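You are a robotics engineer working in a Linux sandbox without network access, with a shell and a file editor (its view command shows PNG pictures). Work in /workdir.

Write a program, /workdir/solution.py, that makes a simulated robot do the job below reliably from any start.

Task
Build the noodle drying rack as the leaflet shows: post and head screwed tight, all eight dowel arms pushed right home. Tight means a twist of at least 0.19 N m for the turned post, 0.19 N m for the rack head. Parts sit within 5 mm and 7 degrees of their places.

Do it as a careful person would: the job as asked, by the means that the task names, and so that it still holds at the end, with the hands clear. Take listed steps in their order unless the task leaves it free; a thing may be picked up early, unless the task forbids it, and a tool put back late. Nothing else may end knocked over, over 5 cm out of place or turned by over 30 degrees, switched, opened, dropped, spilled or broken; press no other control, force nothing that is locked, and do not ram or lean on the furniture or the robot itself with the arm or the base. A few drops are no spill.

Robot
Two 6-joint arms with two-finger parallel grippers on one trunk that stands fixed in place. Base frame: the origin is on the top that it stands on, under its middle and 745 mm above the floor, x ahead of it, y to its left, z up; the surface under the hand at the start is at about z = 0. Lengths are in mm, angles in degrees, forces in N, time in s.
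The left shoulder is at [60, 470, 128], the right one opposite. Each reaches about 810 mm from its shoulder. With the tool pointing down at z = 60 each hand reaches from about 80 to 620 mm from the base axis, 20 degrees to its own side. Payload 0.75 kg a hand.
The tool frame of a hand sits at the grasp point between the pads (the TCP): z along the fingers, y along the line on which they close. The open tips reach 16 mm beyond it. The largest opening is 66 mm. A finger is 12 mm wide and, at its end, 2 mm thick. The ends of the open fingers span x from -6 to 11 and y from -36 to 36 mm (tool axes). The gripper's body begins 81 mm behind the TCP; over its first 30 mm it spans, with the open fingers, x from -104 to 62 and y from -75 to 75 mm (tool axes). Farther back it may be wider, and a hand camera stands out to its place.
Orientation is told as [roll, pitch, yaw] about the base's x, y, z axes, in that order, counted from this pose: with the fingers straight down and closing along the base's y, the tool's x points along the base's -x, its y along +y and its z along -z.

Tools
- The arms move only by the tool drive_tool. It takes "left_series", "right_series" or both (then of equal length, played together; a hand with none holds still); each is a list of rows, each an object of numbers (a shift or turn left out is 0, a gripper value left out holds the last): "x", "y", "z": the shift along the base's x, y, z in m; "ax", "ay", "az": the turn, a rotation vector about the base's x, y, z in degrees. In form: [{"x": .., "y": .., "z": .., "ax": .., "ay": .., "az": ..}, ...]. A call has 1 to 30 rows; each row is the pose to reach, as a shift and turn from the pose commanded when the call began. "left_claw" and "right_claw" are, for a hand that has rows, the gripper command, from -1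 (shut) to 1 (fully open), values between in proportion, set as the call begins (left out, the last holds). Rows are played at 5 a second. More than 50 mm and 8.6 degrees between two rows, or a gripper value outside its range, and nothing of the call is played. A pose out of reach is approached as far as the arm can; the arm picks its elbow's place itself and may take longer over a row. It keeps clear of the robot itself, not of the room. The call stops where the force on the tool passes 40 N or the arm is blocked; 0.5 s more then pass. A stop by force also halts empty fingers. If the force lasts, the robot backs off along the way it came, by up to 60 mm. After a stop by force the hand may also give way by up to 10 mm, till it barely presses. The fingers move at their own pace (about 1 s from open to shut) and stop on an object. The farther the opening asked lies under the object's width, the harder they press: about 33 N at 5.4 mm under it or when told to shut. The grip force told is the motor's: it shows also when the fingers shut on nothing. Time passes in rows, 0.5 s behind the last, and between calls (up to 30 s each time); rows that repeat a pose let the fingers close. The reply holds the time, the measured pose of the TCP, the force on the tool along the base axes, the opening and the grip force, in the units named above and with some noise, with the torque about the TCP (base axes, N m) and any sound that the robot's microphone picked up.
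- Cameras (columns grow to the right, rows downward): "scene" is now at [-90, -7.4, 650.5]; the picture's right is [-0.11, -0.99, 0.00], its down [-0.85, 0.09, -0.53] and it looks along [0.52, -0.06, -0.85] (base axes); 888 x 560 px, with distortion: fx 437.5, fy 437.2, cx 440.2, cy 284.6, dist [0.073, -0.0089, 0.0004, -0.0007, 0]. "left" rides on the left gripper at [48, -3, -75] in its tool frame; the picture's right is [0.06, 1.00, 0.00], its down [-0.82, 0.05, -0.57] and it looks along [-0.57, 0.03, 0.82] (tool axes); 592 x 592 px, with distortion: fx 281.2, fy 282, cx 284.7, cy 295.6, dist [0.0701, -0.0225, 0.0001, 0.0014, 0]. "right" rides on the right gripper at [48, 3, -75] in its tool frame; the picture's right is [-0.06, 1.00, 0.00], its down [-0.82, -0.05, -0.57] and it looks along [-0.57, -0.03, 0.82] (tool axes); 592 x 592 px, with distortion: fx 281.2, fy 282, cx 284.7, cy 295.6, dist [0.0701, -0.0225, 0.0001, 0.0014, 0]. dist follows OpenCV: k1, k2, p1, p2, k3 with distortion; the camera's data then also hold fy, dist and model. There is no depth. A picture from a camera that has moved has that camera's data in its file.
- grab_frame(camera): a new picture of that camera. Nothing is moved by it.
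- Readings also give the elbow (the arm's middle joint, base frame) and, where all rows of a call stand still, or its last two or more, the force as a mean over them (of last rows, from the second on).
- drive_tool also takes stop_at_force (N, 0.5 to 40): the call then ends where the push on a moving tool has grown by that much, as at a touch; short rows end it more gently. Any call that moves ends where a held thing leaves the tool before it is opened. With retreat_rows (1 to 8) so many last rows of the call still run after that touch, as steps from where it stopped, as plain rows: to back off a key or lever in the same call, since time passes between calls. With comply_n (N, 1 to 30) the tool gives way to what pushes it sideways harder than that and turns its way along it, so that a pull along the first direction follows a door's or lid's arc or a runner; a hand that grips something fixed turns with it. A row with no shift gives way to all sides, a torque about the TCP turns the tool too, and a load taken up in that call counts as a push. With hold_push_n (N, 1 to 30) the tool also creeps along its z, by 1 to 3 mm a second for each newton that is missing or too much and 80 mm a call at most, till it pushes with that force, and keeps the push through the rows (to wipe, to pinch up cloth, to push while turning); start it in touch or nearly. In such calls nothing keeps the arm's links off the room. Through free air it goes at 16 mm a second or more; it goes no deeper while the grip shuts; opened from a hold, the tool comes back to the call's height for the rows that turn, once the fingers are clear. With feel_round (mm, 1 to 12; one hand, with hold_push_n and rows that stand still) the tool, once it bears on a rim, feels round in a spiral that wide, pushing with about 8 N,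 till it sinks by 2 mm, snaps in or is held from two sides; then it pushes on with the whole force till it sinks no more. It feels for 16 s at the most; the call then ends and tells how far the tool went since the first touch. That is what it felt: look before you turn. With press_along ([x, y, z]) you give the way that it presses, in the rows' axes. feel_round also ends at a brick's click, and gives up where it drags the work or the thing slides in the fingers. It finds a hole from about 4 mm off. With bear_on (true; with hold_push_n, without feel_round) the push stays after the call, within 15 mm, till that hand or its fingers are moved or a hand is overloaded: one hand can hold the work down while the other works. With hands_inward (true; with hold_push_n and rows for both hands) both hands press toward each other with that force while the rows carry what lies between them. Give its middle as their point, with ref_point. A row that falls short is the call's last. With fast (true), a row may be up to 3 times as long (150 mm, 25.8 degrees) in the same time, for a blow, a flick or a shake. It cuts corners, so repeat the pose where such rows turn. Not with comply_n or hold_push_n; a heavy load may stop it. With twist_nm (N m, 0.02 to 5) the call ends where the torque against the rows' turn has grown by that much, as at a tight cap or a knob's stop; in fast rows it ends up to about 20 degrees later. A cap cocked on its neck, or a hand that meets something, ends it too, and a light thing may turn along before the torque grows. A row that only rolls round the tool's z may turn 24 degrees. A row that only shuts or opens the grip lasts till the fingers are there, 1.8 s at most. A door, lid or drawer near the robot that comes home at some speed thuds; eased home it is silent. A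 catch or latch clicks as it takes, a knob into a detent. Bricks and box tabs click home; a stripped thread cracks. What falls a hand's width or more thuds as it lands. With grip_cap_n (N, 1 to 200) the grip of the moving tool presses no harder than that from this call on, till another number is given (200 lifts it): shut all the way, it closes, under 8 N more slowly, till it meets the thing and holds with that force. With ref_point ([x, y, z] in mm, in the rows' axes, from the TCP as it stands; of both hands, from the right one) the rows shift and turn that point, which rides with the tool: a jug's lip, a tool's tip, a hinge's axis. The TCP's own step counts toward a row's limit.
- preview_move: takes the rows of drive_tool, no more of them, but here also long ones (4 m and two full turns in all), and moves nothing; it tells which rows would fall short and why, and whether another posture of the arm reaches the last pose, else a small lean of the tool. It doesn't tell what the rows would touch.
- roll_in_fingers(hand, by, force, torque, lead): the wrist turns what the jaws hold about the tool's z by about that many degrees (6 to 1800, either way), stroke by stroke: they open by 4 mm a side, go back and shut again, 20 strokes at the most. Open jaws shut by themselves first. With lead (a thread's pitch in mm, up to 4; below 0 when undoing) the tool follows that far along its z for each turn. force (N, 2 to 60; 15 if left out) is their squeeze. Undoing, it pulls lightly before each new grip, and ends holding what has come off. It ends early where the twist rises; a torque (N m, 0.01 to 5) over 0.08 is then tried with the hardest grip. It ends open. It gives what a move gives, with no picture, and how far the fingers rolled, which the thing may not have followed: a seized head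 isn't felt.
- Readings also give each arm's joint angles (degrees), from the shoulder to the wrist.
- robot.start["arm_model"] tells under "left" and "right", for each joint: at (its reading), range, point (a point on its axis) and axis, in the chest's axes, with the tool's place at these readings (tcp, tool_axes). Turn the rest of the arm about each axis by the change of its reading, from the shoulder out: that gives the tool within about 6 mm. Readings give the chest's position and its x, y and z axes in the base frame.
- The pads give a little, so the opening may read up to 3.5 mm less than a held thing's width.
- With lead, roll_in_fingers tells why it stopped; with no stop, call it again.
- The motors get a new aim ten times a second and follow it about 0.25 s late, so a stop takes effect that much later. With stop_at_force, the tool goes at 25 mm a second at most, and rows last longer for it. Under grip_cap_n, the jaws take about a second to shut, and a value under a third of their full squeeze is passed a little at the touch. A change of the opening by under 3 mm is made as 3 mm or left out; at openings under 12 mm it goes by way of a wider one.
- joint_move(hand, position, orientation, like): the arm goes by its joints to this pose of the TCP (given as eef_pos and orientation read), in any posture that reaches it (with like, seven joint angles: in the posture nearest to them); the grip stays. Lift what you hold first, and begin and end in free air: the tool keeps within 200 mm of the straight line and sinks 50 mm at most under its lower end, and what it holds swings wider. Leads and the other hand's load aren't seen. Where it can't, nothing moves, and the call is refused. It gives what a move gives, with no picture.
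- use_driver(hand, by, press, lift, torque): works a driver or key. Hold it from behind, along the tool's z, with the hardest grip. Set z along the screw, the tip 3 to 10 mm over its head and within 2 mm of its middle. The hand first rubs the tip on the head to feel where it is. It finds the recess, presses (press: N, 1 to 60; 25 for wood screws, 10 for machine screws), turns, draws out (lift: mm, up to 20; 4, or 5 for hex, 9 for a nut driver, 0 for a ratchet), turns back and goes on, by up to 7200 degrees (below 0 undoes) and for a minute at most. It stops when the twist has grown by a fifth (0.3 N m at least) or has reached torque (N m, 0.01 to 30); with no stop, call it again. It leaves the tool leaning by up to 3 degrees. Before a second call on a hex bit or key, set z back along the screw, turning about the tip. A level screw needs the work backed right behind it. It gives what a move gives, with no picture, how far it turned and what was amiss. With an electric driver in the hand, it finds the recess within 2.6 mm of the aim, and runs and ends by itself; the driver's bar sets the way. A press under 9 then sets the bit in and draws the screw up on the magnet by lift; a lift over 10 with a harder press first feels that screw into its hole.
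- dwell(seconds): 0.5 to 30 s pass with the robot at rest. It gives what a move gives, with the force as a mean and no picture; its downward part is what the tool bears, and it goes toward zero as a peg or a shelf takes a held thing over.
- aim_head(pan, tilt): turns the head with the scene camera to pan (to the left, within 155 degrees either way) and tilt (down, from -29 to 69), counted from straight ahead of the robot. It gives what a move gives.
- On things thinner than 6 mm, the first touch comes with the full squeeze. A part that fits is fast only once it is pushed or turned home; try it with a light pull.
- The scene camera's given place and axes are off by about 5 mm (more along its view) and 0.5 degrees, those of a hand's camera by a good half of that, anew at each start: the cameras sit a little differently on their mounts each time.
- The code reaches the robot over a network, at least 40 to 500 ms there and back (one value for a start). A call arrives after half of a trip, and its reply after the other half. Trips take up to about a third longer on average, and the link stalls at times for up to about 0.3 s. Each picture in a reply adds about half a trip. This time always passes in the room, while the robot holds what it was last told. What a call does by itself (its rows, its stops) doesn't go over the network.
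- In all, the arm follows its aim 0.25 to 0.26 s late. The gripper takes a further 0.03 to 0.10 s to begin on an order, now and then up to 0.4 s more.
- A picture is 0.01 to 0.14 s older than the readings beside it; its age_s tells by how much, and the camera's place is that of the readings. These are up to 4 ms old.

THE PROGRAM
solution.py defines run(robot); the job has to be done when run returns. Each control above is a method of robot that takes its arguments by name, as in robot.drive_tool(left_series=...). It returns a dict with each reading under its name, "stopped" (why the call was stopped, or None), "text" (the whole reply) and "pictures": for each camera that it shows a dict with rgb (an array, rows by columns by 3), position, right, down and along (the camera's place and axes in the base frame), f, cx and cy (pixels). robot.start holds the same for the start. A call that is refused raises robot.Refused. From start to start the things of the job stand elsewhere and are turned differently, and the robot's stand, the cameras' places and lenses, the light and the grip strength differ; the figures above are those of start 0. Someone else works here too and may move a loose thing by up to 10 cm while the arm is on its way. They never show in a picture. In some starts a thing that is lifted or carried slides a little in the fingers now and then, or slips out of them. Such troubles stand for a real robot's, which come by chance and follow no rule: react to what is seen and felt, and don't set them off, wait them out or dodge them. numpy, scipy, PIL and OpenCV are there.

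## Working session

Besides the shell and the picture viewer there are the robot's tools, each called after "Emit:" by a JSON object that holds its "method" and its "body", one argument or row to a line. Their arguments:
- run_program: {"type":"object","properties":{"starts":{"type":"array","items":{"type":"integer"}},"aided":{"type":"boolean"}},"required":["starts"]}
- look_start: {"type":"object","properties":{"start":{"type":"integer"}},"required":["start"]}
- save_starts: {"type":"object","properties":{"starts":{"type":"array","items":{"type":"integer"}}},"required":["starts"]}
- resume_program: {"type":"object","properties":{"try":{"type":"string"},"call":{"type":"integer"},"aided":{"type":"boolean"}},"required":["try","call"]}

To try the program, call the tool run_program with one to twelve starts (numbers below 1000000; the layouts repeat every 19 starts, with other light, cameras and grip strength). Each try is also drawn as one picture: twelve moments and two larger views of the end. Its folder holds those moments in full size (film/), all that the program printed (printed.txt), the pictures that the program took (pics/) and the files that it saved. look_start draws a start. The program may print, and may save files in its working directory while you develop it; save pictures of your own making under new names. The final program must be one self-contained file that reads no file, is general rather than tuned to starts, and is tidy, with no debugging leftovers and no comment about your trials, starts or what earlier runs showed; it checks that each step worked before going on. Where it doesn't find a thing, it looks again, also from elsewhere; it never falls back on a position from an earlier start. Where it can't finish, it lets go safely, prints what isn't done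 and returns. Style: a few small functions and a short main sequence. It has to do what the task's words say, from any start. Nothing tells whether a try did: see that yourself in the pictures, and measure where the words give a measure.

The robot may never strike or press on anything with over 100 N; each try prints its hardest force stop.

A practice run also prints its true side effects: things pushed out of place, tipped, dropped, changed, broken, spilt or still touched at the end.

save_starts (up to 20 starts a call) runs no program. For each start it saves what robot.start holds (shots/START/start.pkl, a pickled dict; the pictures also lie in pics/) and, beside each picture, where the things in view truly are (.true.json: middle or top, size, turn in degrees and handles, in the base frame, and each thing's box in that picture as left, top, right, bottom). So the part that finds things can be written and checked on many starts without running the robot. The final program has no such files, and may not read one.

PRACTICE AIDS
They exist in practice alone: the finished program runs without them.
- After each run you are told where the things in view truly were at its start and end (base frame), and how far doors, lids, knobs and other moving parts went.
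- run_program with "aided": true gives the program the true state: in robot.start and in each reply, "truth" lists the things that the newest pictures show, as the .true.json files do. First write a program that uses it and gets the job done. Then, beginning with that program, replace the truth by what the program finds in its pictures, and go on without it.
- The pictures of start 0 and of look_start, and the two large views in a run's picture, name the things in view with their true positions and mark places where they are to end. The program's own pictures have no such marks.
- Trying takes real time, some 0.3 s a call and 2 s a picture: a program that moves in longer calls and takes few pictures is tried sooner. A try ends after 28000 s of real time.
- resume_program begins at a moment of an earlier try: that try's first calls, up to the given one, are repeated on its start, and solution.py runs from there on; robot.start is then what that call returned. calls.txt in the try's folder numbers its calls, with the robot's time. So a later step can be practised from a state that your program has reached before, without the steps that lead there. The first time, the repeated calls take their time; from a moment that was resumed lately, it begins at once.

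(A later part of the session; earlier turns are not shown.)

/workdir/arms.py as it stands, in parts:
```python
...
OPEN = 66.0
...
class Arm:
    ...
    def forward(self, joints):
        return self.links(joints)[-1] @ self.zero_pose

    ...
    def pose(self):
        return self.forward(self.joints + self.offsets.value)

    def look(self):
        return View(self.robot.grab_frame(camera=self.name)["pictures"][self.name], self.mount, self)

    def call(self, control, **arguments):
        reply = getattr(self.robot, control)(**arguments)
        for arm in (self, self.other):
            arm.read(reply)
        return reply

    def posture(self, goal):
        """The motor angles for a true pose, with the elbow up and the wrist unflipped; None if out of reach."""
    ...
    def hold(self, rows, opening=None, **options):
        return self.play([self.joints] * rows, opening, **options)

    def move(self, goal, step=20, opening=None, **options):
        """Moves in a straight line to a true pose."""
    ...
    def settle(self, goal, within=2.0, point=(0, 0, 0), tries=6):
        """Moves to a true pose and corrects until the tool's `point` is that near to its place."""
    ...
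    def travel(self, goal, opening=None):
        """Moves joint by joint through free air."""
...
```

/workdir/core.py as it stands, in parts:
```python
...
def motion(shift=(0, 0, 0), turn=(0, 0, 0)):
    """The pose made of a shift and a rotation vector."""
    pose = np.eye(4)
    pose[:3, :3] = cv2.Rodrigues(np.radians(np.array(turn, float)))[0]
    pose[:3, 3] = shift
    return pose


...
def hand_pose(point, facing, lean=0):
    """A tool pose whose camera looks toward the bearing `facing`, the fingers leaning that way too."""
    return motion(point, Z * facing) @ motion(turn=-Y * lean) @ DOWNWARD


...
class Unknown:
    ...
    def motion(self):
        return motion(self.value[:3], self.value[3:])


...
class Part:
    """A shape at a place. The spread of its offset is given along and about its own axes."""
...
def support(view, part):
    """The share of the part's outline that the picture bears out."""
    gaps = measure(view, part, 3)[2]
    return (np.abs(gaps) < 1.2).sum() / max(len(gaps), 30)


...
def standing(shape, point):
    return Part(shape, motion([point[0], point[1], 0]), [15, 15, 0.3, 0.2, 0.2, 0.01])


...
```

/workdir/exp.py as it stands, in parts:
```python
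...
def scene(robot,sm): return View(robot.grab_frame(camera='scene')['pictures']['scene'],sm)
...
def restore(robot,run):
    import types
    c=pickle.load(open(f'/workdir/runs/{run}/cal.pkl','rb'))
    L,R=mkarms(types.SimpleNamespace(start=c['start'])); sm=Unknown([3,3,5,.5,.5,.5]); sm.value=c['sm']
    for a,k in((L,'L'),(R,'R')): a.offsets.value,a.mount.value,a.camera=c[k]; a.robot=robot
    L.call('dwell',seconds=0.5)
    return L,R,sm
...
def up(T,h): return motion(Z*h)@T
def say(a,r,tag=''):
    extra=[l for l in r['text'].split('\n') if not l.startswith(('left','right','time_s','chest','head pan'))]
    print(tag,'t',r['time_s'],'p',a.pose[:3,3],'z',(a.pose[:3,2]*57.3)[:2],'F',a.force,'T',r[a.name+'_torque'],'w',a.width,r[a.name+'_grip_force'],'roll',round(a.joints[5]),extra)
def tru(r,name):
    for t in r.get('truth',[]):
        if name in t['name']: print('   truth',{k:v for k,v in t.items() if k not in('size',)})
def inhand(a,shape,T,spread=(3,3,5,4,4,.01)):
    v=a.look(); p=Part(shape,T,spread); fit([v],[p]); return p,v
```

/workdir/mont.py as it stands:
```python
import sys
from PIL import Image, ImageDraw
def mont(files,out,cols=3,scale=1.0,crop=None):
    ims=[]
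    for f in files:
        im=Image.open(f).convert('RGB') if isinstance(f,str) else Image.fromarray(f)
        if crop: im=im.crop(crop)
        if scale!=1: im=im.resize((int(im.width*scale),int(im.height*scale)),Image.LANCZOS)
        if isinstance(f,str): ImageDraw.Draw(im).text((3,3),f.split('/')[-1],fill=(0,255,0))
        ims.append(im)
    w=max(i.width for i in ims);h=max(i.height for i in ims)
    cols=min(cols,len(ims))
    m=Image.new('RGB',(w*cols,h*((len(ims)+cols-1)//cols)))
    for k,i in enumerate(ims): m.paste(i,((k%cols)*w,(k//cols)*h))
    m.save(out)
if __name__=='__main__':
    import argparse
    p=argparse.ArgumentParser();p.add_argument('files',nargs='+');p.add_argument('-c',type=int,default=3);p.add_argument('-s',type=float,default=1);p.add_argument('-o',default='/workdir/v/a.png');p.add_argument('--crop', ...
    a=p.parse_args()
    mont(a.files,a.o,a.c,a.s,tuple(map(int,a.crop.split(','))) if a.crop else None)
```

View /workdir/start0/pics/000_scene.png

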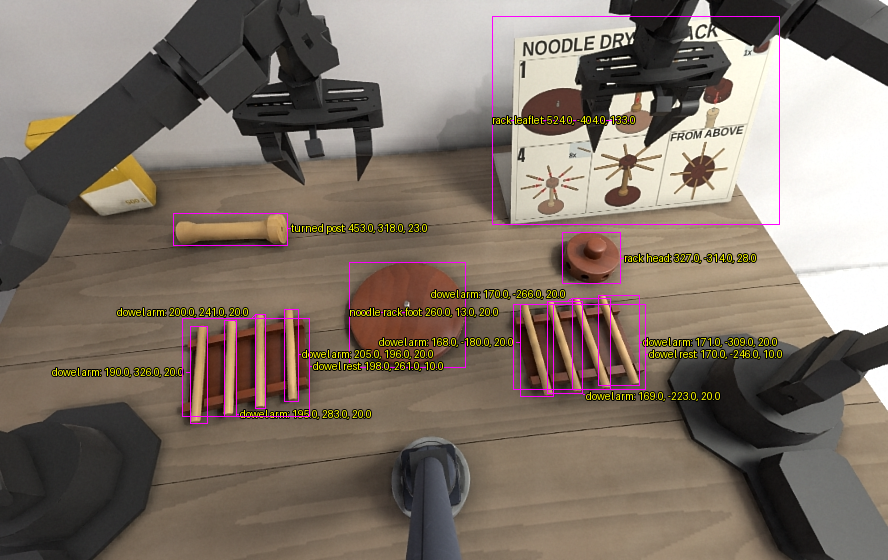

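```bash
cd /workdir && ls runs/008_start0 runs/008_start0/pics; cat runs/008_start0/printed.txt | tail -50; tail -30 runs/008_start0/calls.txt; cat shots/0/pics/*scene*.true.json | head -c 4000
```

```text
runs/008_start0:
cal.pkl
calls.txt
film
film.png
pics
printed.txt
solution.py

runs/008_start0/pics:
000_left.json
000_left.png
000_right.json
000_right.png
000_scene.json
000_scene.png
004_scene.json
004_scene.png
006_left.json
006_left.png
009_left.json
009_left.png
013_left.json
013_left.png
017_left.json
017_left.png
021_left.json
021_left.png
025_right.json
025_right.png
028_right.json
028_right.png
032_right.json
032_right.png
036_right.json
036_right.png
040_right.json
040_right.png
046_left.json
046_left.png
050_left.json
050_left.png
053_left.json
053_left.png
057_left.json
057_left.png
061_left.json
061_left.png
069_left.json
069_left.png
071_scene.json
071_scene.png
left [ 2.2  0.1 -0.2 -2.9 -2.   2.5] [ 0.7  2.9  3.5 -0.3 -0.2 -0.2]
right [ 0.6  0.1 -0.2 -1.8 -0.7  2. ] [ 0.8 -0.3 -0.7 -0.   0.3  0.2]
[-3.2 -4.4 -1.  -0.1  0.1  0.6] [array([262.5,  12.4,  10.1]), array([ 328.8, -316. ,   27.6]), array([456.8, 311.4,  22.7])]
[[-0.4  0.6 -0.1  0.   0.1 -0. ]
 [ 0.3 -0.1  0.4  0.1  0.  -0.1]
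 [-1.  -0.3  0.1  0.  -0.1  0. ]
 [ 0.3 -0.3  0.   0.2 -0.1  0.1]
 [ 0.   0.3 -0.2 -0.1 -0.  -0. ]
 [-0.4 -0.1 -0.4  0.  -0.   0. ]
 [ 0.3  0.   0.   0.  -0.   0. ]
 [ 0.1 -0.   0.5 -0.1 -0.1  0. ]
 [-0.   0.1 -0.3 -0.   0.1 -0. ]
 [ 0.1  0.1  0.1  0.   0.  -0. ]]
[   4.5   22.1  104.5   33.2   58.7 -108.6]
[455.8 303.9  22.5] [ 0.1  1.  -0. ] 0.6208333333333333
  settle left 1 [-0.  -0.3  0.2]
  settle left 1 [-0.3  0.3 -0.9]
grip t 98.8 p [457.6 331.3  21.4] z [ -2.5 -24.2] F [-1.2  0.1  3.7] T [-0.01, 0.02, -0.03] w 27.1 33.2 roll -108 []
  settle left 1 [ 0.7  0.6 -5.5]
[-0.2  1.6  6.7  0.4 -0.8  0. ] 0.2569060773480663
0 -0.1275439217877913 [ 55.5   7.6 131.6 -95.2  53.2 -47.2]
15 14.872456078212208 [ 58.9  13.7 122.  -79.3  65.6 -51.3]
30 29.872456078212203 [ 59.7  20.3 110.9 -67.8  77.8 -53. ]
45 44.87245607821221 [ 58.7  27.2  98.9 -59.   89.8 -53.3]
60 59.8724560782122 [ 56.4  34.2  86.2 -51.9 101.9 -52.5]
75 74.87245607821221 [ 53.3  41.2  73.1 -45.9 114.  -50.7]
210 -150.1275439217878 [ 15.6  42.4  70.8  50.6 116.1  45.8]
225 -135.1275439217878 [ 12.4  35.4  84.   56.5 104.   47.9]
240 -120.12754392178783 [10.  28.4 96.7 63.4 91.9 48.9]
255 -105.12754392178779 [  8.7  21.5 108.9  71.8  79.9  48.7]
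270 -90.1275439217878 [  9.1  14.8 120.2  82.8  67.7  47.3]
285 -75.12754392178782 [ 12.    8.6 130.1  97.7  55.4  43.8]
300 -60.12754392178779 [ 18.1   3.3 137.8 119.5  43.   35.6]
315 -45.1275439217878 [ 27.6   0.1 142.3 154.6  32.9  16.2]
330 -30.12754392178782 [  38.8   -0.2  142.7 -156.9   31.8  -15.5]
345 -15.127543921787787 [  48.8    2.6  138.8 -118.7   40.9  -37.7]
[-1.4  1.7 -3.6  0.8  2.3 -0. ] 0.3323943661971831
  settle left 2 [-2.1  0.6 -1.6]
down t 113.7 p [400.8 218.6 114.7] z [ 13.3 -51. ] F [ 4.9 -0.8 -1.8] T [-0.39, 0.0, -0.18] w 26.9 33.1 roll 45 ["stopped in row 2 (left hand): the force on the tool changed by as much as was asked; the commanded pose now lies on the row's line, as far along as the tool got"]
open t 115.4 p [400.4 219.  112.8] z [ 13.3 -50.7] F [ 4.3 -0.1 -3.2] T [-0.26, 0.0, -0.12] w 66.0 0.0 roll 45 []
   truth {'name': 'turned post', 'centre': [399.0, 226.0, 95.0], 'yaw': 102.0, 'tilt': 0, 'foot_top_z': [0.0, 189.0]}
   truth {'name': 'turned post', 'centre': [399.0, 226.0, 95.0], 'yaw': 102.0, 'tilt': 0, 'foot_top_z': [0.0, 189.0]}
26 74.4 s drive_tool
27 74.5 s grab_frame
28 79.5 s drive_tool
29 82.9 s drive_tool
30 83.0 s grab_frame
31 87.8 s drive_tool
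32 92.5 s drive_tool
33 94.3 s drive_tool
34 94.5 s grab_frame
35 96.3 s drive_tool
36 97.3 s drive_tool
37 98.8 s drive_tool
38 98.9 s grab_frame
39 101.1 s drive_tool
40 101.2 s grab_frame
41 105.9 s drive_tool
42 109.7 s drive_tool
43 109.8 s grab_frame
44 111.4 s drive_tool
45 112.2 s drive_tool
46 113.7 s drive_tool
47 113.8 s grab_frame
48 115.4 s drive_tool
49 117.0 s drive_tool
50 119.0 s drive_tool
51 123.2 s drive_tool
52 127.1 s drive_tool
53 127.2 s grab_frame
54 128.2 s drive_tool
55 128.3 s grab_frame
{"time_s": 0.0, "things": [{"name": "noodle rack foot", "centre": [260.0, 13.0, 20.0], "size": [190.0, 190.0, 40.0], "yaw": 165.0, "tilt": 0, "foot_top_z": [0.0, 40.0], "box": [349, 262, 465, 367]}, {"name": "dowel arm", "centre": [190.0, 326.0, 20.0], "size": [150.0, 12.0, 12.0], "yaw": 6.0, "tilt": 10, "foot_top_z": [13.0, 27.0], "box": [190, 326, 207, 423]}, {"name": "dowel arm", "centre": [195.0, 283.0, 20.0], "size": [150.0, 12.0, 12.0], "yaw": 6.0, "tilt": 10, "foot_top_z": [13.0, 27.0], "box": [224, 320, 236, 416]}, {"name": "dowel arm", "centre": [200.0, 241.0, 20.0], "size": [150.0, 12.0, 12.0], "yaw": 6.0, "tilt": 10, "foot_top_z": [13.0, 27.0], "box": [255, 314, 265, 408]}, {"name": "dowel arm", "centre": [205.0, 196.0, 20.0], "size": [150.0, 12.0, 12.0], "yaw": 6.0, "tilt": 10, "foot_top_z": [13.0, 27.0], "box": [284, 309, 298, 401]}, {"name": "dowel arm", "centre": [168.0, -180.0, 20.0], "size": [150.0, 12.0, 12.0], "yaw": 1.0, "tilt": 10, "foot_top_z": [13.0, 27.0], "box": [520, 304, 553, 396]}, {"name": "dowel arm", "centre": [169.0, -223.0, 20.0], "size": [150.0, 12.0, 12.0], "yaw": 1.0, "tilt": 10, "foot_top_z": [13.0, 27.0], "box": [547, 301, 582, 393]}, {"name": "dowel arm", "centre": [170.0, -266.0, 20.0], "size": [150.0, 12.0, 12.0], "yaw":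 1.0, "tilt": 10, "foot_top_z": [13.0, 27.0], "box": [572, 298, 610, 389]}, {"name": "dowel arm", "centre": [171.0, -309.0, 20.0], "size": [150.0, 12.0, 12.0], "yaw": 1.0, "tilt": 10, "foot_top_z": [13.0, 27.0], "box": [598, 295, 639, 385]}, {"name": "turned post", "centre": [453.0, 318.0, 23.0], "size": [52.0, 52.0, 189.0], "yaw": 85.0, "tilt": 92, "foot_top_z": [-7.0, 53.0], "box": [173, 213, 287, 245]}, {"name": "rack head", "centre": [327.0, -314.0, 28.0], "size": [90.0, 90.0, 55.0], "yaw": -118.0, "tilt": 0, "foot_top_z": [0.0, 55.0], "box": [562, 232, 620, 283]}, {"name": "rack leaflet", "centre": [524.0, -404.0, 133.0], "size": [420.0, 193.0, 265.0], "yaw": -90.0, "tilt": 0, "foot_top_z": [0.0, 265.0], "box": [492, 16, 779, 224]}, {"name": "dowel rest", "centre": [170.0, -246.0, 10.0], "size": [170.0, 112.0, 20.0], "yaw": -89.0, "tilt": 0, "foot_top_z": [0.0, 20.0], "box": [513, 304, 645, 389]}, {"name": "dowel rest", "centre": [198.0, 261.0, 10.0], "size": [170.0, 112.0, 20.0], "yaw": -84.0, "tilt": 0, "foot_top_z": [0.0, 20.0], "box": [182, 318, 309, 416]}]}
```

```bash
cd /workdir && ls runs/002_start0/pics runs/003_start0/pics | head -150; ls v
```

```text
runs/002_start0/pics:
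000_left.json
000_left.png
000_right.json
000_right.png
000_scene.json
000_scene.png
002_left.json
002_left.png
006_left.json
006_left.png
008_left.json
008_left.png
011_right.json
011_right.png
013_right.json
013_right.png
016_right.json
016_right.png
017_scene.json
017_scene.png

runs/003_start0/pics:
000_left.json
000_left.png
000_right.json
000_right.png
000_scene.json
000_scene.png
004_scene.json
004_scene.png
007_left.json
007_left.png
011_left.json
011_left.png
014_left.json
014_left.png
018_left.json
018_left.png
021_left.json
021_left.png
025_left.json
025_left.png
028_left.json
028_left.png
032_left.json
032_left.png
035_left.json
035_left.png
039_left.json
039_left.png
042_left.json
042_left.png
046_left.json
046_left.png
049_left.json
049_left.png
053_left.json
053_left.png
057_left.json
057_left.png
060_left.json
060_left.png
064_left.json
064_left.png
067_left.json
067_left.png
071_left.json
071_left.png
075_left.json
075_left.png
078_left.json
078_left.png
082_left.json
082_left.png
085_left.json
085_left.png
089_left.json
089_left.png
092_left.json
092_left.png
096_left.json
096_left.png
099_left.json
099_left.png
103_left.json
103_left.png
106_left.json
106_left.png
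110_left.json
110_left.png
115_right.json
115_right.png
118_right.json
118_right.png
122_right.json
122_right.png
125_right.json
125_right.png
129_right.json
129_right.png
132_right.json
132_right.png
136_right.json
136_right.png
139_right.json
139_right.png
143_right.json
143_right.png
146_right.json
146_right.png
149_right.json
149_right.png
153_right.json
153_right.png
156_right.json
156_right.png
159_right.json
159_right.png
163_right.json
163_right.png
166_right.json
166_right.png
169_right.json
169_right.png
173_right.json
173_right.png
176_right.json
176_right.png
179_right.json
179_right.png
183_right.json
183_right.png
186_right.json
186_right.png
189_right.json
189_right.png
193_right.json
193_right.png
196_right.json
196_right.png
200_right.json
200_right.png
203_right.json
203_right.png
206_right.json
206_right.png
209_right.json
209_right.png
213_right.json
a.png
m0.png
m12.png
m18.png
m6.png
```

```bash
cd /workdir && python3 mont.py runs/002_start0/pics/002_left.png runs/002_start0/pics/006_left.png runs/002_start0/pics/008_left.png runs/002_start0/pics/011_right.png runs/002_start0/pics/013_right.png runs/002_start0/pics/016_right.png -c 3 -s 0.9
```

```text
(no output)
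```

View /workdir/v/a.png

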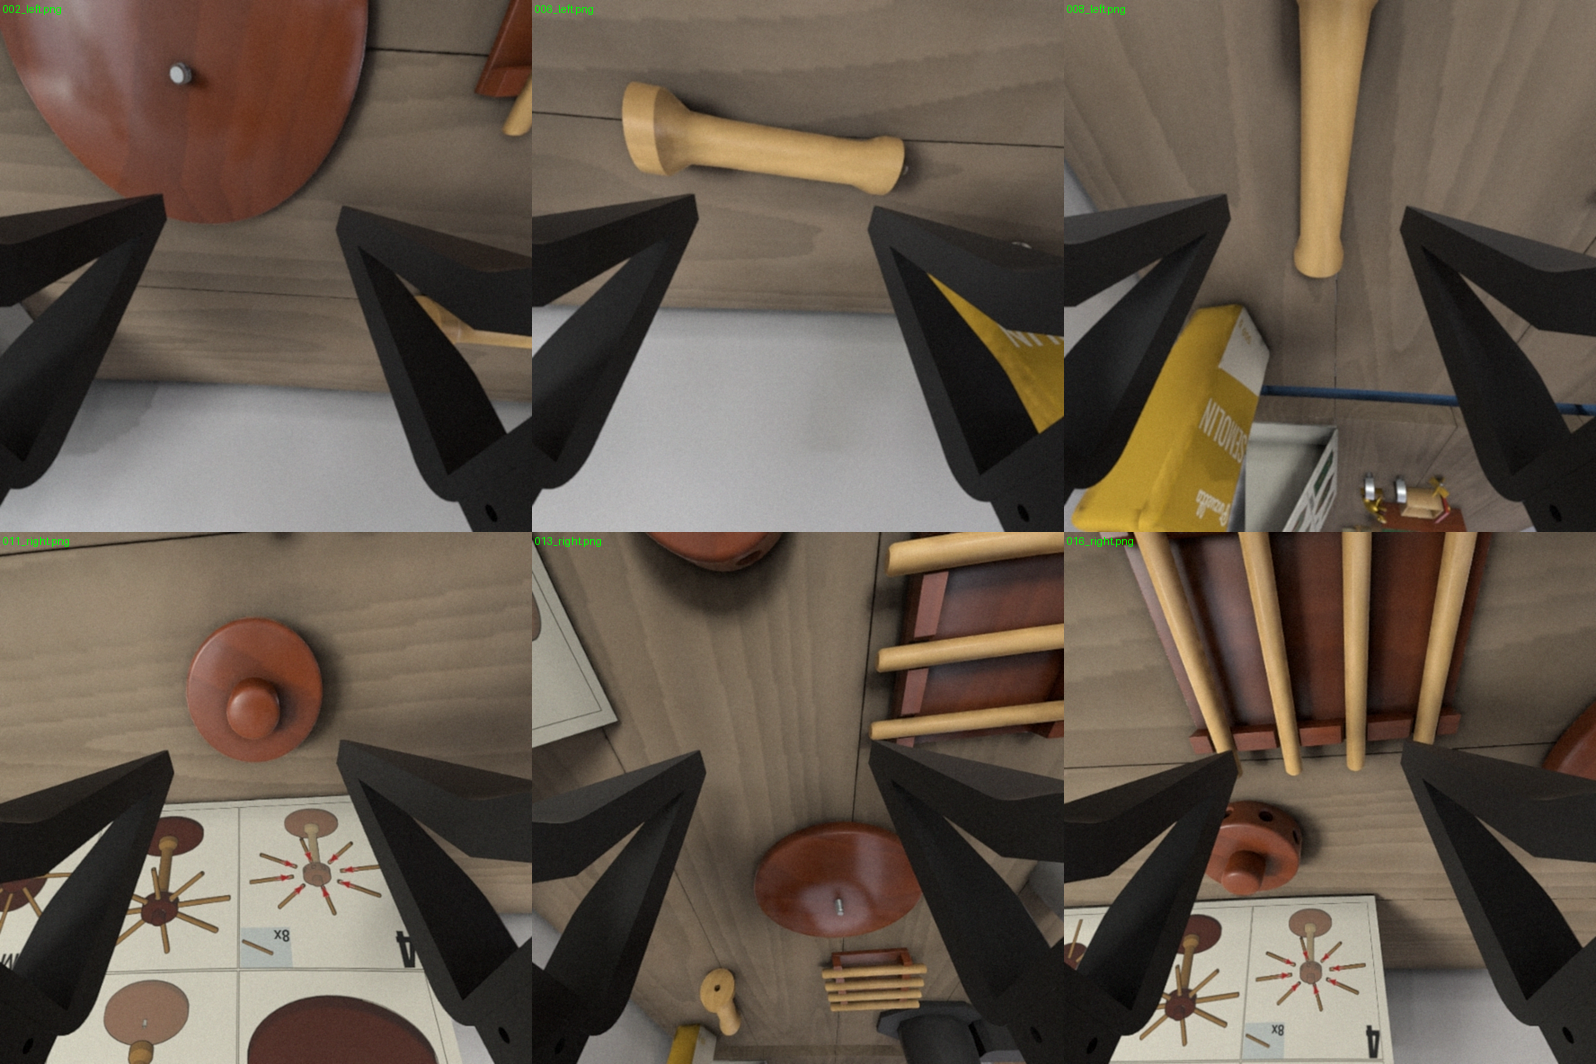

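```bash
cd /workdir && cat > solution.py <<'EOF'
import sys; sys.path.insert(0,'/workdir')
from exp import *
def run(robot):
    L,R,sm=restore(robot,'008_start0')
    a=L; print(a.limits)
    v=a.look(); post=standing(POST,[400,226]); fit([v],[post]); print('post',post.pose[:3,3],support(v,post))
    g=hand_pose(post.at(166),0); print(a.posture(g))
    a.travel(up(g,90)); v=a.look(); fit([v],[post]); print('post',post.pose[:3,3],support(v,post))
    g=hand_pose(post.at(166),0)
    a.settle(up(g,45),1.5);  v=a.look(); fit([v],[post]); print('post',post.pose[:3,3],support(v,post))
    g=hand_pose(post.at(166),0)
    a.settle(g,1.5); r=a.hold(1,0); say(a,r,'grip'); tru(r,'post')
    held=inv(a.pose)@post.pose
    a.settle(up(a.pose,80),10); p,v=inhand(a,POST,a.pose@held); print(p.offset.value,support(v,p)); held=inv(v.tool)@p.pose; print(held)
    foot=standing(FOOT,[262,12])
    g=motion(foot.at(40))@inv(held); print(g, a.posture(g))
    a.travel(up(g,30)); a.settle(up(g,15),2,held[:3,3]); v=a.look(); fit([v],[foot]); print('foot',foot.pose[:3,3],support(v,foot))
    p=Part(POST,a.pose@held,(3,3,5,4,4,.01)); fit([v],[p]); print(p.offset.value,support(v,p)); held=inv(v.tool)@p.pose; print(held)
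    g=motion(foot.at(40))@inv(held)
    a.settle(up(g,5),1,held[:3,3]); R.look(); scene(robot,sm); r=a.hold(1); say(a,r,'above'); tru(r,'post'); tru(r,'foot'); print((a.pose@held)[:3,3])
    r=a.hold(3,hold_push_n=10,feel_round=5); say(a,r,'feel'); a.look(); scene(robot,sm); r=a.call('dwell',seconds=.5); tru(r,'post'); print((a.pose@held)[:3,3])
    r=a.call('roll_in_fingers',hand='left',by=360,force=20,torque=0.25,lead=1.25); say(a,r,'roll'); a.look(); scene(robot,sm); r=a.call('dwell',seconds=.5); tru(r,'post'); tru(r,'foot')
EOF
```

```text
(no output)
```

Emit:
{"method": "resume_program", "body": {
  "try": "008_start0",
  "call": 55,
  "aided": true
}}

```text
start 0: the program ran to its end; ended at 203 s after 32 calls; force stops 0; side effects: nr post is still touched; picture: runs/009_start0/film.png
truly, at the start (base frame, mm): noodle rack foot middle [260.0, 13.0, 20.0], turned 165.0 degrees; dowel arm middle [190.0, 326.0, 20.0], turned 6.0 degrees; dowel arm middle [195.0, 283.0, 20.0], turned 6.0 degrees; dowel arm middle [200.0, 241.0, 20.0], turned 6.0 degrees; dowel arm middle [205.0, 196.0, 20.0], turned 6.0 degrees; dowel arm middle [168.0, -180.0, 20.0], turned 1.0 degrees; dowel arm middle [169.0, -223.0, 20.0], turned 1.0 degrees; dowel arm middle [170.0, -266.0, 20.0], turned 1.0 degrees; dowel arm middle [171.0, -309.0, 20.0], turned 1.0 degrees; turned post middle [453.0, 318.0, 23.0], turned 85.0 degrees; rack head middle [327.0, -314.0, 28.0], turned -118.0 degrees; rack leaflet middle [524.0, -404.0, 133.0], turned -90.0 degrees; dowel rest middle [170.0, -246.0, 10.0], turned -89.0 degrees; dowel rest middle [198.0, 261.0, 10.0], turned -84.0 degrees
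truly, at the end (base frame, mm): noodle rack foot middle [254.0, 13.0, 20.0], turned 163.0 degrees; dowel arm middle [190.0, 326.0, 20.0], turned 6.0 degrees; dowel arm middle [195.0, 283.0, 20.0], turned 6.0 degrees; dowel arm middle [200.0, 241.0, 20.0], turned 6.0 degrees; dowel arm middle [205.0, 196.0, 20.0], turned 6.0 degrees; dowel arm middle [168.0, -180.0, 20.0], turned 1.0 degrees; dowel arm middle [169.0, -223.0, 20.0], turned 1.0 degrees; dowel arm middle [170.0, -266.0, 20.0], turned 1.0 degrees; dowel arm middle [171.0, -309.0, 20.0], turned 1.0 degrees; turned post middle [254.0, 13.0, 125.0], turned -117.0 degrees; rack head middle [327.0, -314.0, 28.0], turned -118.0 degrees; dowel rest middle [198.0, 261.0, 10.0], turned -84.0 degrees; dowel rest middle [170.0, -246.0, 10.0], turned -89.0 degrees; rack leaflet middle [524.0, -404.0, 133.0], turned -90.0 degrees
[[-175. -104.    2. -175. -105. -175.]
 [ 175.   70.  178.  175.  126.  175.]]
post [401.8 222.    0.1] 0.6071428571428571
[33.8 12.8 85.1  2.9 84.1 33.5]
post [401.7 220.1   0.1] 0.5705128205128205
  settle left 1 [-0.3  0.5 -0.4]
post [401.3 220.3   0.1] 0.585
  settle left 5 [0.3 0.7 0.6]
grip t 141.9 p [401.4 219.9 167.1] z [-0.2  0.1] F [-0.8  0.2 -2.1] T [0.0, -0.07, 0.02] w 34.1 33.3 roll 33 []
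   truth {'name': 'turned post', 'centre': [399.0, 225.0, 95.0], 'yaw': 102.0, 'tilt': 0, 'foot_top_z': [0.0, 189.0]}
  settle left 1 [ 1.4 -0.3  0. ]
[-0.1 -0.6  1.2 -0.1 -0.3 -0. ] 0.5131086142322098
[[ -1.    0.    0.   -0.6]
 [  0.    1.    0.   -0.1]
 [ -0.    0.   -1.  165.9]
 [  0.    0.    0.    1. ]]
[[ -1.    0.   -0.  262.6]
 [  0.    1.    0.   11.9]
 [  0.    0.   -1.  205.9]
 [  0.    0.    0.    1. ]] [ 63.8  31.   49.1   3.2 102.1  63.4]
  settle left 3 [-0.6 -0.   1.1]
foot [257.6   9.5   0.5] 0.5853080568720379
[-0.2  0.   0.1  0.1  0.2  0. ] 0.5338345864661654
[[ -1.    0.    0.   -0.3]
 [  0.    1.   -0.   -0. ]
 [ -0.   -0.   -1.  165.9]
 [  0.    0.    0.    1. ]]
  settle left 2 [-0.3 -0.5  0.3]
above t 152.2 p [257.6   9.5 211.9] z [-0.1 -0.1] F [  6.3 -12.4   2.3] T [0.23, 0.2, -0.04] w 34.1 33.0 roll 64 []
   truth {'name': 'turned post', 'centre': [260.0, 12.0, 139.0], 'yaw': 101.0, 'tilt': 0, 'foot_top_z': [44.0, 233.0]}
   truth {'name': 'noodle rack foot', 'centre': [260.0, 13.0, 20.0], 'yaw': 165.0, 'tilt': 0, 'foot_top_z': [0.0, 40.0]}
[257.6   9.   46. ]
feel t 170.4 p [252.5  10.5 190.5] z [ 0.8 -2. ] F [ 0.8 -3.2 10.5] T [-0.2, -0.28, -0.06] w 31.7 32.7 roll 67 ['the left tool went since the first touch: [-5.4, -0.5, -8.2]']
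   truth {'name': 'turned post', 'centre': [254.0, 13.0, 126.0], 'yaw': 101.0, 'tilt': 0, 'foot_top_z': [31.0, 220.0]}
[254.9   4.8  24.7]
roll t 201.1 p [250.6  12.3 191.5] z [ 0.9 -0.8] F [-2.6  6.8  0.3] T [-0.31, -0.12, 0.06] w 32.4 18.8 roll -175 ['fingers rolled: 223.0', 'strokes: 5', 'stopped: the arm has no room for the strokes']
   truth {'name': 'turned post', 'centre': [254.0, 13.0, 125.0], 'yaw': -117.0, 'tilt': 0, 'foot_top_z': [30.0, 219.0]}
   truth {'name': 'noodle rack foot', 'centre': [254.0, 13.0, 20.0], 'yaw': 163.0, 'tilt': 0, 'foot_top_z': [0.0, 40.0]}
```

```bash
cd /workdir && ls runs/009_start0/pics/*.png; tail -35 runs/009_start0/calls.txt; python3 mont.py $(ls runs/009_start0/pics/*.png | tail -11) -c 4 -s 0.55
```

```text
runs/009_start0/pics/072_scene.png
runs/009_start0/pics/074_left.png
runs/009_start0/pics/076_left.png
runs/009_start0/pics/079_left.png
runs/009_start0/pics/088_left.png
runs/009_start0/pics/093_left.png
runs/009_start0/pics/096_right.png
runs/009_start0/pics/097_scene.png
runs/009_start0/pics/101_left.png
runs/009_start0/pics/102_scene.png
runs/009_start0/pics/106_left.png
runs/009_start0/pics/107_scene.png
53 127.2 s grab_frame
54 128.2 s drive_tool
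55 128.3 s grab_frame
56 129.5 s dwell
57 129.7 s grab_frame
58 133.6 s drive_tool
59 133.8 s grab_frame
60 135.2 s drive_tool
61 135.3 s grab_frame
62 136.6 s drive_tool
63 137.5 s drive_tool
64 138.5 s drive_tool
65 139.4 s drive_tool
66 140.2 s drive_tool
67 141.9 s drive_tool
68 143.5 s drive_tool
69 143.6 s grab_frame
70 146.2 s drive_tool
71 147.2 s drive_tool
72 148.0 s drive_tool
73 148.9 s drive_tool
74 149.0 s grab_frame
75 150.0 s drive_tool
76 150.8 s drive_tool
77 151.0 s grab_frame
78 151.2 s grab_frame
79 152.2 s drive_tool
80 170.4 s drive_tool
81 170.5 s grab_frame
82 170.7 s grab_frame
83 172.0 s dwell
84 201.1 s roll_in_fingers
85 201.2 s grab_frame
86 201.4 s grab_frame
87 202.7 s dwell
```

View /workdir/v/a.png

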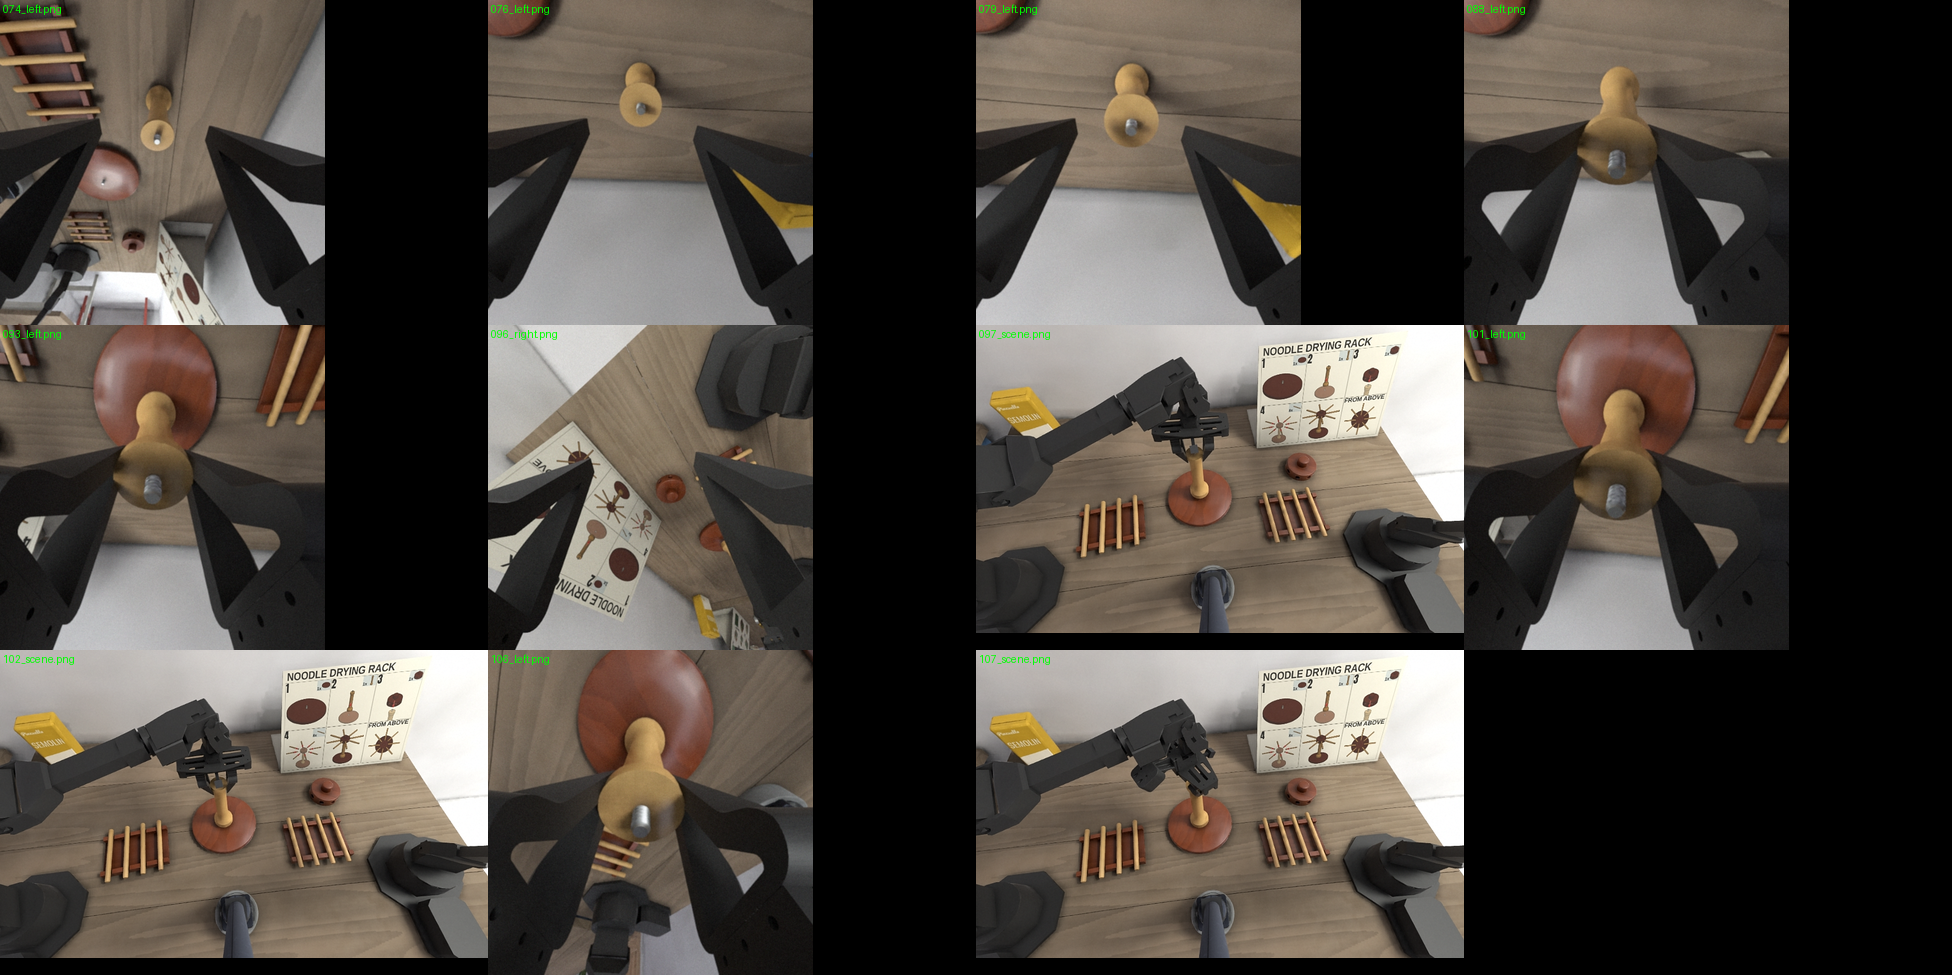

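```bash
cd /workdir && cat > solution.py <<'EOF'
import sys; sys.path.insert(0,'/workdir')
from exp import *
def roll(a,to,step=20,opening=None,**o):
    end=a.joints.copy(); end[5]=to
    n=int(abs(to-a.joints[5])/step+1); z=a.forward(a.joints)[:3,2]
    rows=[dict(zip(('ax','ay','az'),(z*(a.joints[5]-to)*(i+1)/n).tolist())) for i in range(n)]
    o[a.name+'_series']=rows
    if opening is not None: o[a.name+'_claw']=2*opening/OPEN-1
    return a.call('drive_tool',**o)
def run(robot):
    L,R,sm=restore(robot,'008_start0')
    a=L
    v=a.look(); post=standing(POST,[400,226]); fit([v],[post]); print('post',post.pose[:3,3],support(v,post))
    g=hand_pose(post.at(176),0); print(a.posture(g))
    a.travel(up(g,80)); a.settle(up(g,45),3);  v=a.look(); fit([v],[post]); print('post',post.pose[:3,3],support(v,post))
    g=hand_pose(post.at(176),0)
    a.settle(g,1.5); r=a.hold(1,0); say(a,r,'grip'); tru(r,'post'); print(r['text']); print(r.keys())
    held=inv(a.pose)@post.pose
    a.settle(up(a.pose,80),10); 
    foot=standing(FOOT,[262,12])
    g=motion(foot.at(40),Z*75)@inv(held); print(g, a.posture(g))
    a.travel(up(g,30)); a.settle(up(g,15),2,held[:3,3]); v=a.look(); fit([v],[foot]); print('foot',foot.pose[:3,3],support(v,foot))
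    p=Part(POST,a.pose@held,(3,3,5,4,4,.01)); fit([v],[p]); print(p.offset.value,support(v,p)); held=inv(v.tool)@p.pose; print(held)
    g=motion(foot.at(40),Z*75)@inv(held)
    a.settle(up(g,5),1,held[:3,3]); r=a.hold(1); say(a,r,'above'); tru(r,'post'); tru(r,'foot'); print((a.pose@held)[:3,3])
    r=a.move(up(g,-15),step=4); say(a,r,'down'); tru(r,'post'); print((a.pose@held)[:3,3])
    for k in range(9):
        r=roll(a,-150,twist_nm=0.25); say(a,r,'roll'); tru(r,'post'); tru(r,'foot')
        if r['stopped']: break
        r=a.hold(1,50); say(a,r,'open'); tru(r,'post')
        r=roll(a,150); say(a,r,'back')
        r=a.hold(1,0); say(a,r,'shut'); tru(r,'post')
    a.look()
    r=a.hold(1,60); a.move(up(a.pose,80)); a.look()
EOF
```

```text
(no output)
```

Emit:
{"method": "resume_program", "body": {
  "try": "008_start0",
  "call": 55,
  "aided": true
}}

```text
start 0: the program ran to its end; ended at 204 s after 44 calls; force stops 0; side effects: none; picture: runs/010_start0/film.png
truly, at the start (base frame, mm): noodle rack foot middle [260.0, 13.0, 20.0], turned 165.0 degrees; dowel arm middle [190.0, 326.0, 20.0], turned 6.0 degrees; dowel arm middle [195.0, 283.0, 20.0], turned 6.0 degrees; dowel arm middle [200.0, 241.0, 20.0], turned 6.0 degrees; dowel arm middle [205.0, 196.0, 20.0], turned 6.0 degrees; dowel arm middle [168.0, -180.0, 20.0], turned 1.0 degrees; dowel arm middle [169.0, -223.0, 20.0], turned 1.0 degrees; dowel arm middle [170.0, -266.0, 20.0], turned 1.0 degrees; dowel arm middle [171.0, -309.0, 20.0], turned 1.0 degrees; turned post middle [453.0, 318.0, 23.0], turned 85.0 degrees; rack head middle [327.0, -314.0, 28.0], turned -118.0 degrees; rack leaflet middle [524.0, -404.0, 133.0], turned -90.0 degrees; dowel rest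 middle [170.0, -246.0, 10.0], turned -89.0 degrees; dowel rest middle [198.0, 261.0, 10.0], turned -84.0 degrees
truly, at the end (base frame, mm): noodle rack foot middle [283.0, 3.0, 20.0], turned -100.0 degrees; dowel arm middle [190.0, 326.0, 20.0], turned 6.0 degrees; dowel arm middle [195.0, 283.0, 20.0], turned 6.0 degrees; dowel arm middle [200.0, 241.0, 20.0], turned 6.0 degrees; dowel arm middle [205.0, 196.0, 20.0], turned 6.0 degrees; dowel arm middle [168.0, -180.0, 20.0], turned 1.0 degrees; dowel arm middle [169.0, -223.0, 20.0], turned 1.0 degrees; dowel arm middle [170.0, -266.0, 20.0], turned 1.0 degrees; dowel arm middle [171.0, -309.0, 20.0], turned 1.0 degrees; turned post middle [283.0, 3.0, 123.0], turned -167.0 degrees; rack head middle [327.0, -314.0, 28.0], turned -118.0 degrees; dowel rest middle [198.0, 261.0, 10.0], turned -84.0 degrees; rack leaflet middle [524.0, -404.0, 133.0], turned -90.0 degrees; dowel rest middle [170.0, -246.0, 10.0], turned -89.0 degrees
.08, -0.05] w 33.8 32.9 roll 149 []
   truth {'name': 'turned post', 'centre': [265.0, 22.0, 124.0], 'yaw': -34.0, 'tilt': 0, 'foot_top_z': [30.0, 219.0]}
roll t 178.9 p [263.6  11.7 195.9] z [0.  5.4] F [ 11.2 -18.8   6.2] T [0.07, 0.24, -0.01] w 33.4 33.2 roll -149 []
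   truth {'name': 'turned post', 'centre': [261.0, 19.0, 126.0], 'yaw': 29.0, 'tilt': 2, 'foot_top_z': [31.0, 221.0]}
   truth {'name': 'noodle rack foot', 'centre': [262.0, 22.0, 23.0], 'yaw': -26.0, 'tilt': 2, 'foot_top_z': [0.0, 46.0]}
open t 179.9 p [260.    9.9 196.2] z [0.1 5.3] F [  6.7 -13.1   1.7] T [-0.1, -0.15, 0.07] w 50.4 0.0 roll -150 []
   truth {'name': 'turned post', 'centre': [262.0, 21.0, 123.0], 'yaw': 29.0, 'tilt': 0, 'foot_top_z': [29.0, 218.0]}
back t 183.7 p [259.5  10.1 196.9] z [-2.1  5.6] F [ 11.  -21.4   7.3] T [0.27, 0.21, -0.02] w 50.4 0.1 roll 150 []
shut t 184.7 p [258.4   9.9 196.5] z [-2.2  5.6] F [  6.6 -13.5   2.4] T [-0.13, -0.1, -0.03] w 34.1 33.5 roll 150 []
   truth {'name': 'turned post', 'centre': [262.0, 20.0, 123.0], 'yaw': 45.0, 'tilt': 0, 'foot_top_z': [29.0, 218.0]}
roll t 189.1 p [259.8  10.7 193.5] z [-1.   7.8] F [  9.9 -23.3   3.9] T [0.22, -0.11, 0.06] w 33.6 32.7 roll -150 []
   truth {'name': 'turned post', 'centre': [254.0, 18.0, 124.0], 'yaw': 101.0, 'tilt': 1, 'foot_top_z': [29.0, 219.0]}
   truth {'name': 'noodle rack foot', 'centre': [253.0, 19.0, 22.0], 'yaw': -95.0, 'tilt': 1, 'foot_top_z': [-1.0, 44.0]}
open t 190.1 p [259.7  10.9 195.2] z [-0.8  7.3] F [ 10.3 -22.1   6. ] T [0.22, 0.17, 0.03] w 50.4 0.1 roll -150 []
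   truth {'name': 'turned post', 'centre': [252.0, 19.0, 123.0], 'yaw': 101.0, 'tilt': 0, 'foot_top_z': [28.0, 217.0]}
back t 193.9 p [252.9   7.2 211.5] z [-2.   5.4] F [  6.5 -17.2  13.6] T [0.18, -0.07, -0.04] w 50.4 0.0 roll 149 []
shut t 195.5 p [260.9  10.1 211. ] z [-1.9  5.2] F [ 2.4 -4.3  6.2] T [-0.23, -0.55, -0.05] w 34.6 32.8 roll 150 []
   truth {'name': 'turned post', 'centre': [265.0, 25.0, 123.0], 'yaw': -54.0, 'tilt': 0, 'foot_top_z': [29.0, 218.0]}
roll t 199.9 p [267.8  19.1 215.4] z [-1.5  5.8] F [  7.6 -15.3  10.1] T [0.22, 0.18, -0.03] w 0.0 26.3 roll -2 ['stopped in row 8 (left hand): the held thing left the tool; the commanded pose is now the measured one']
   truth {'name': 'turned post', 'centre': [283.0, 3.0, 123.0], 'yaw': -167.0, 'tilt': 0, 'foot_top_z': [28.0, 217.0]}
   truth {'name': 'noodle rack foot', 'centre': [283.0, 3.0, 20.0], 'yaw': -100.0, 'tilt': 0, 'foot_top_z': [0.0, 40.0]}
```

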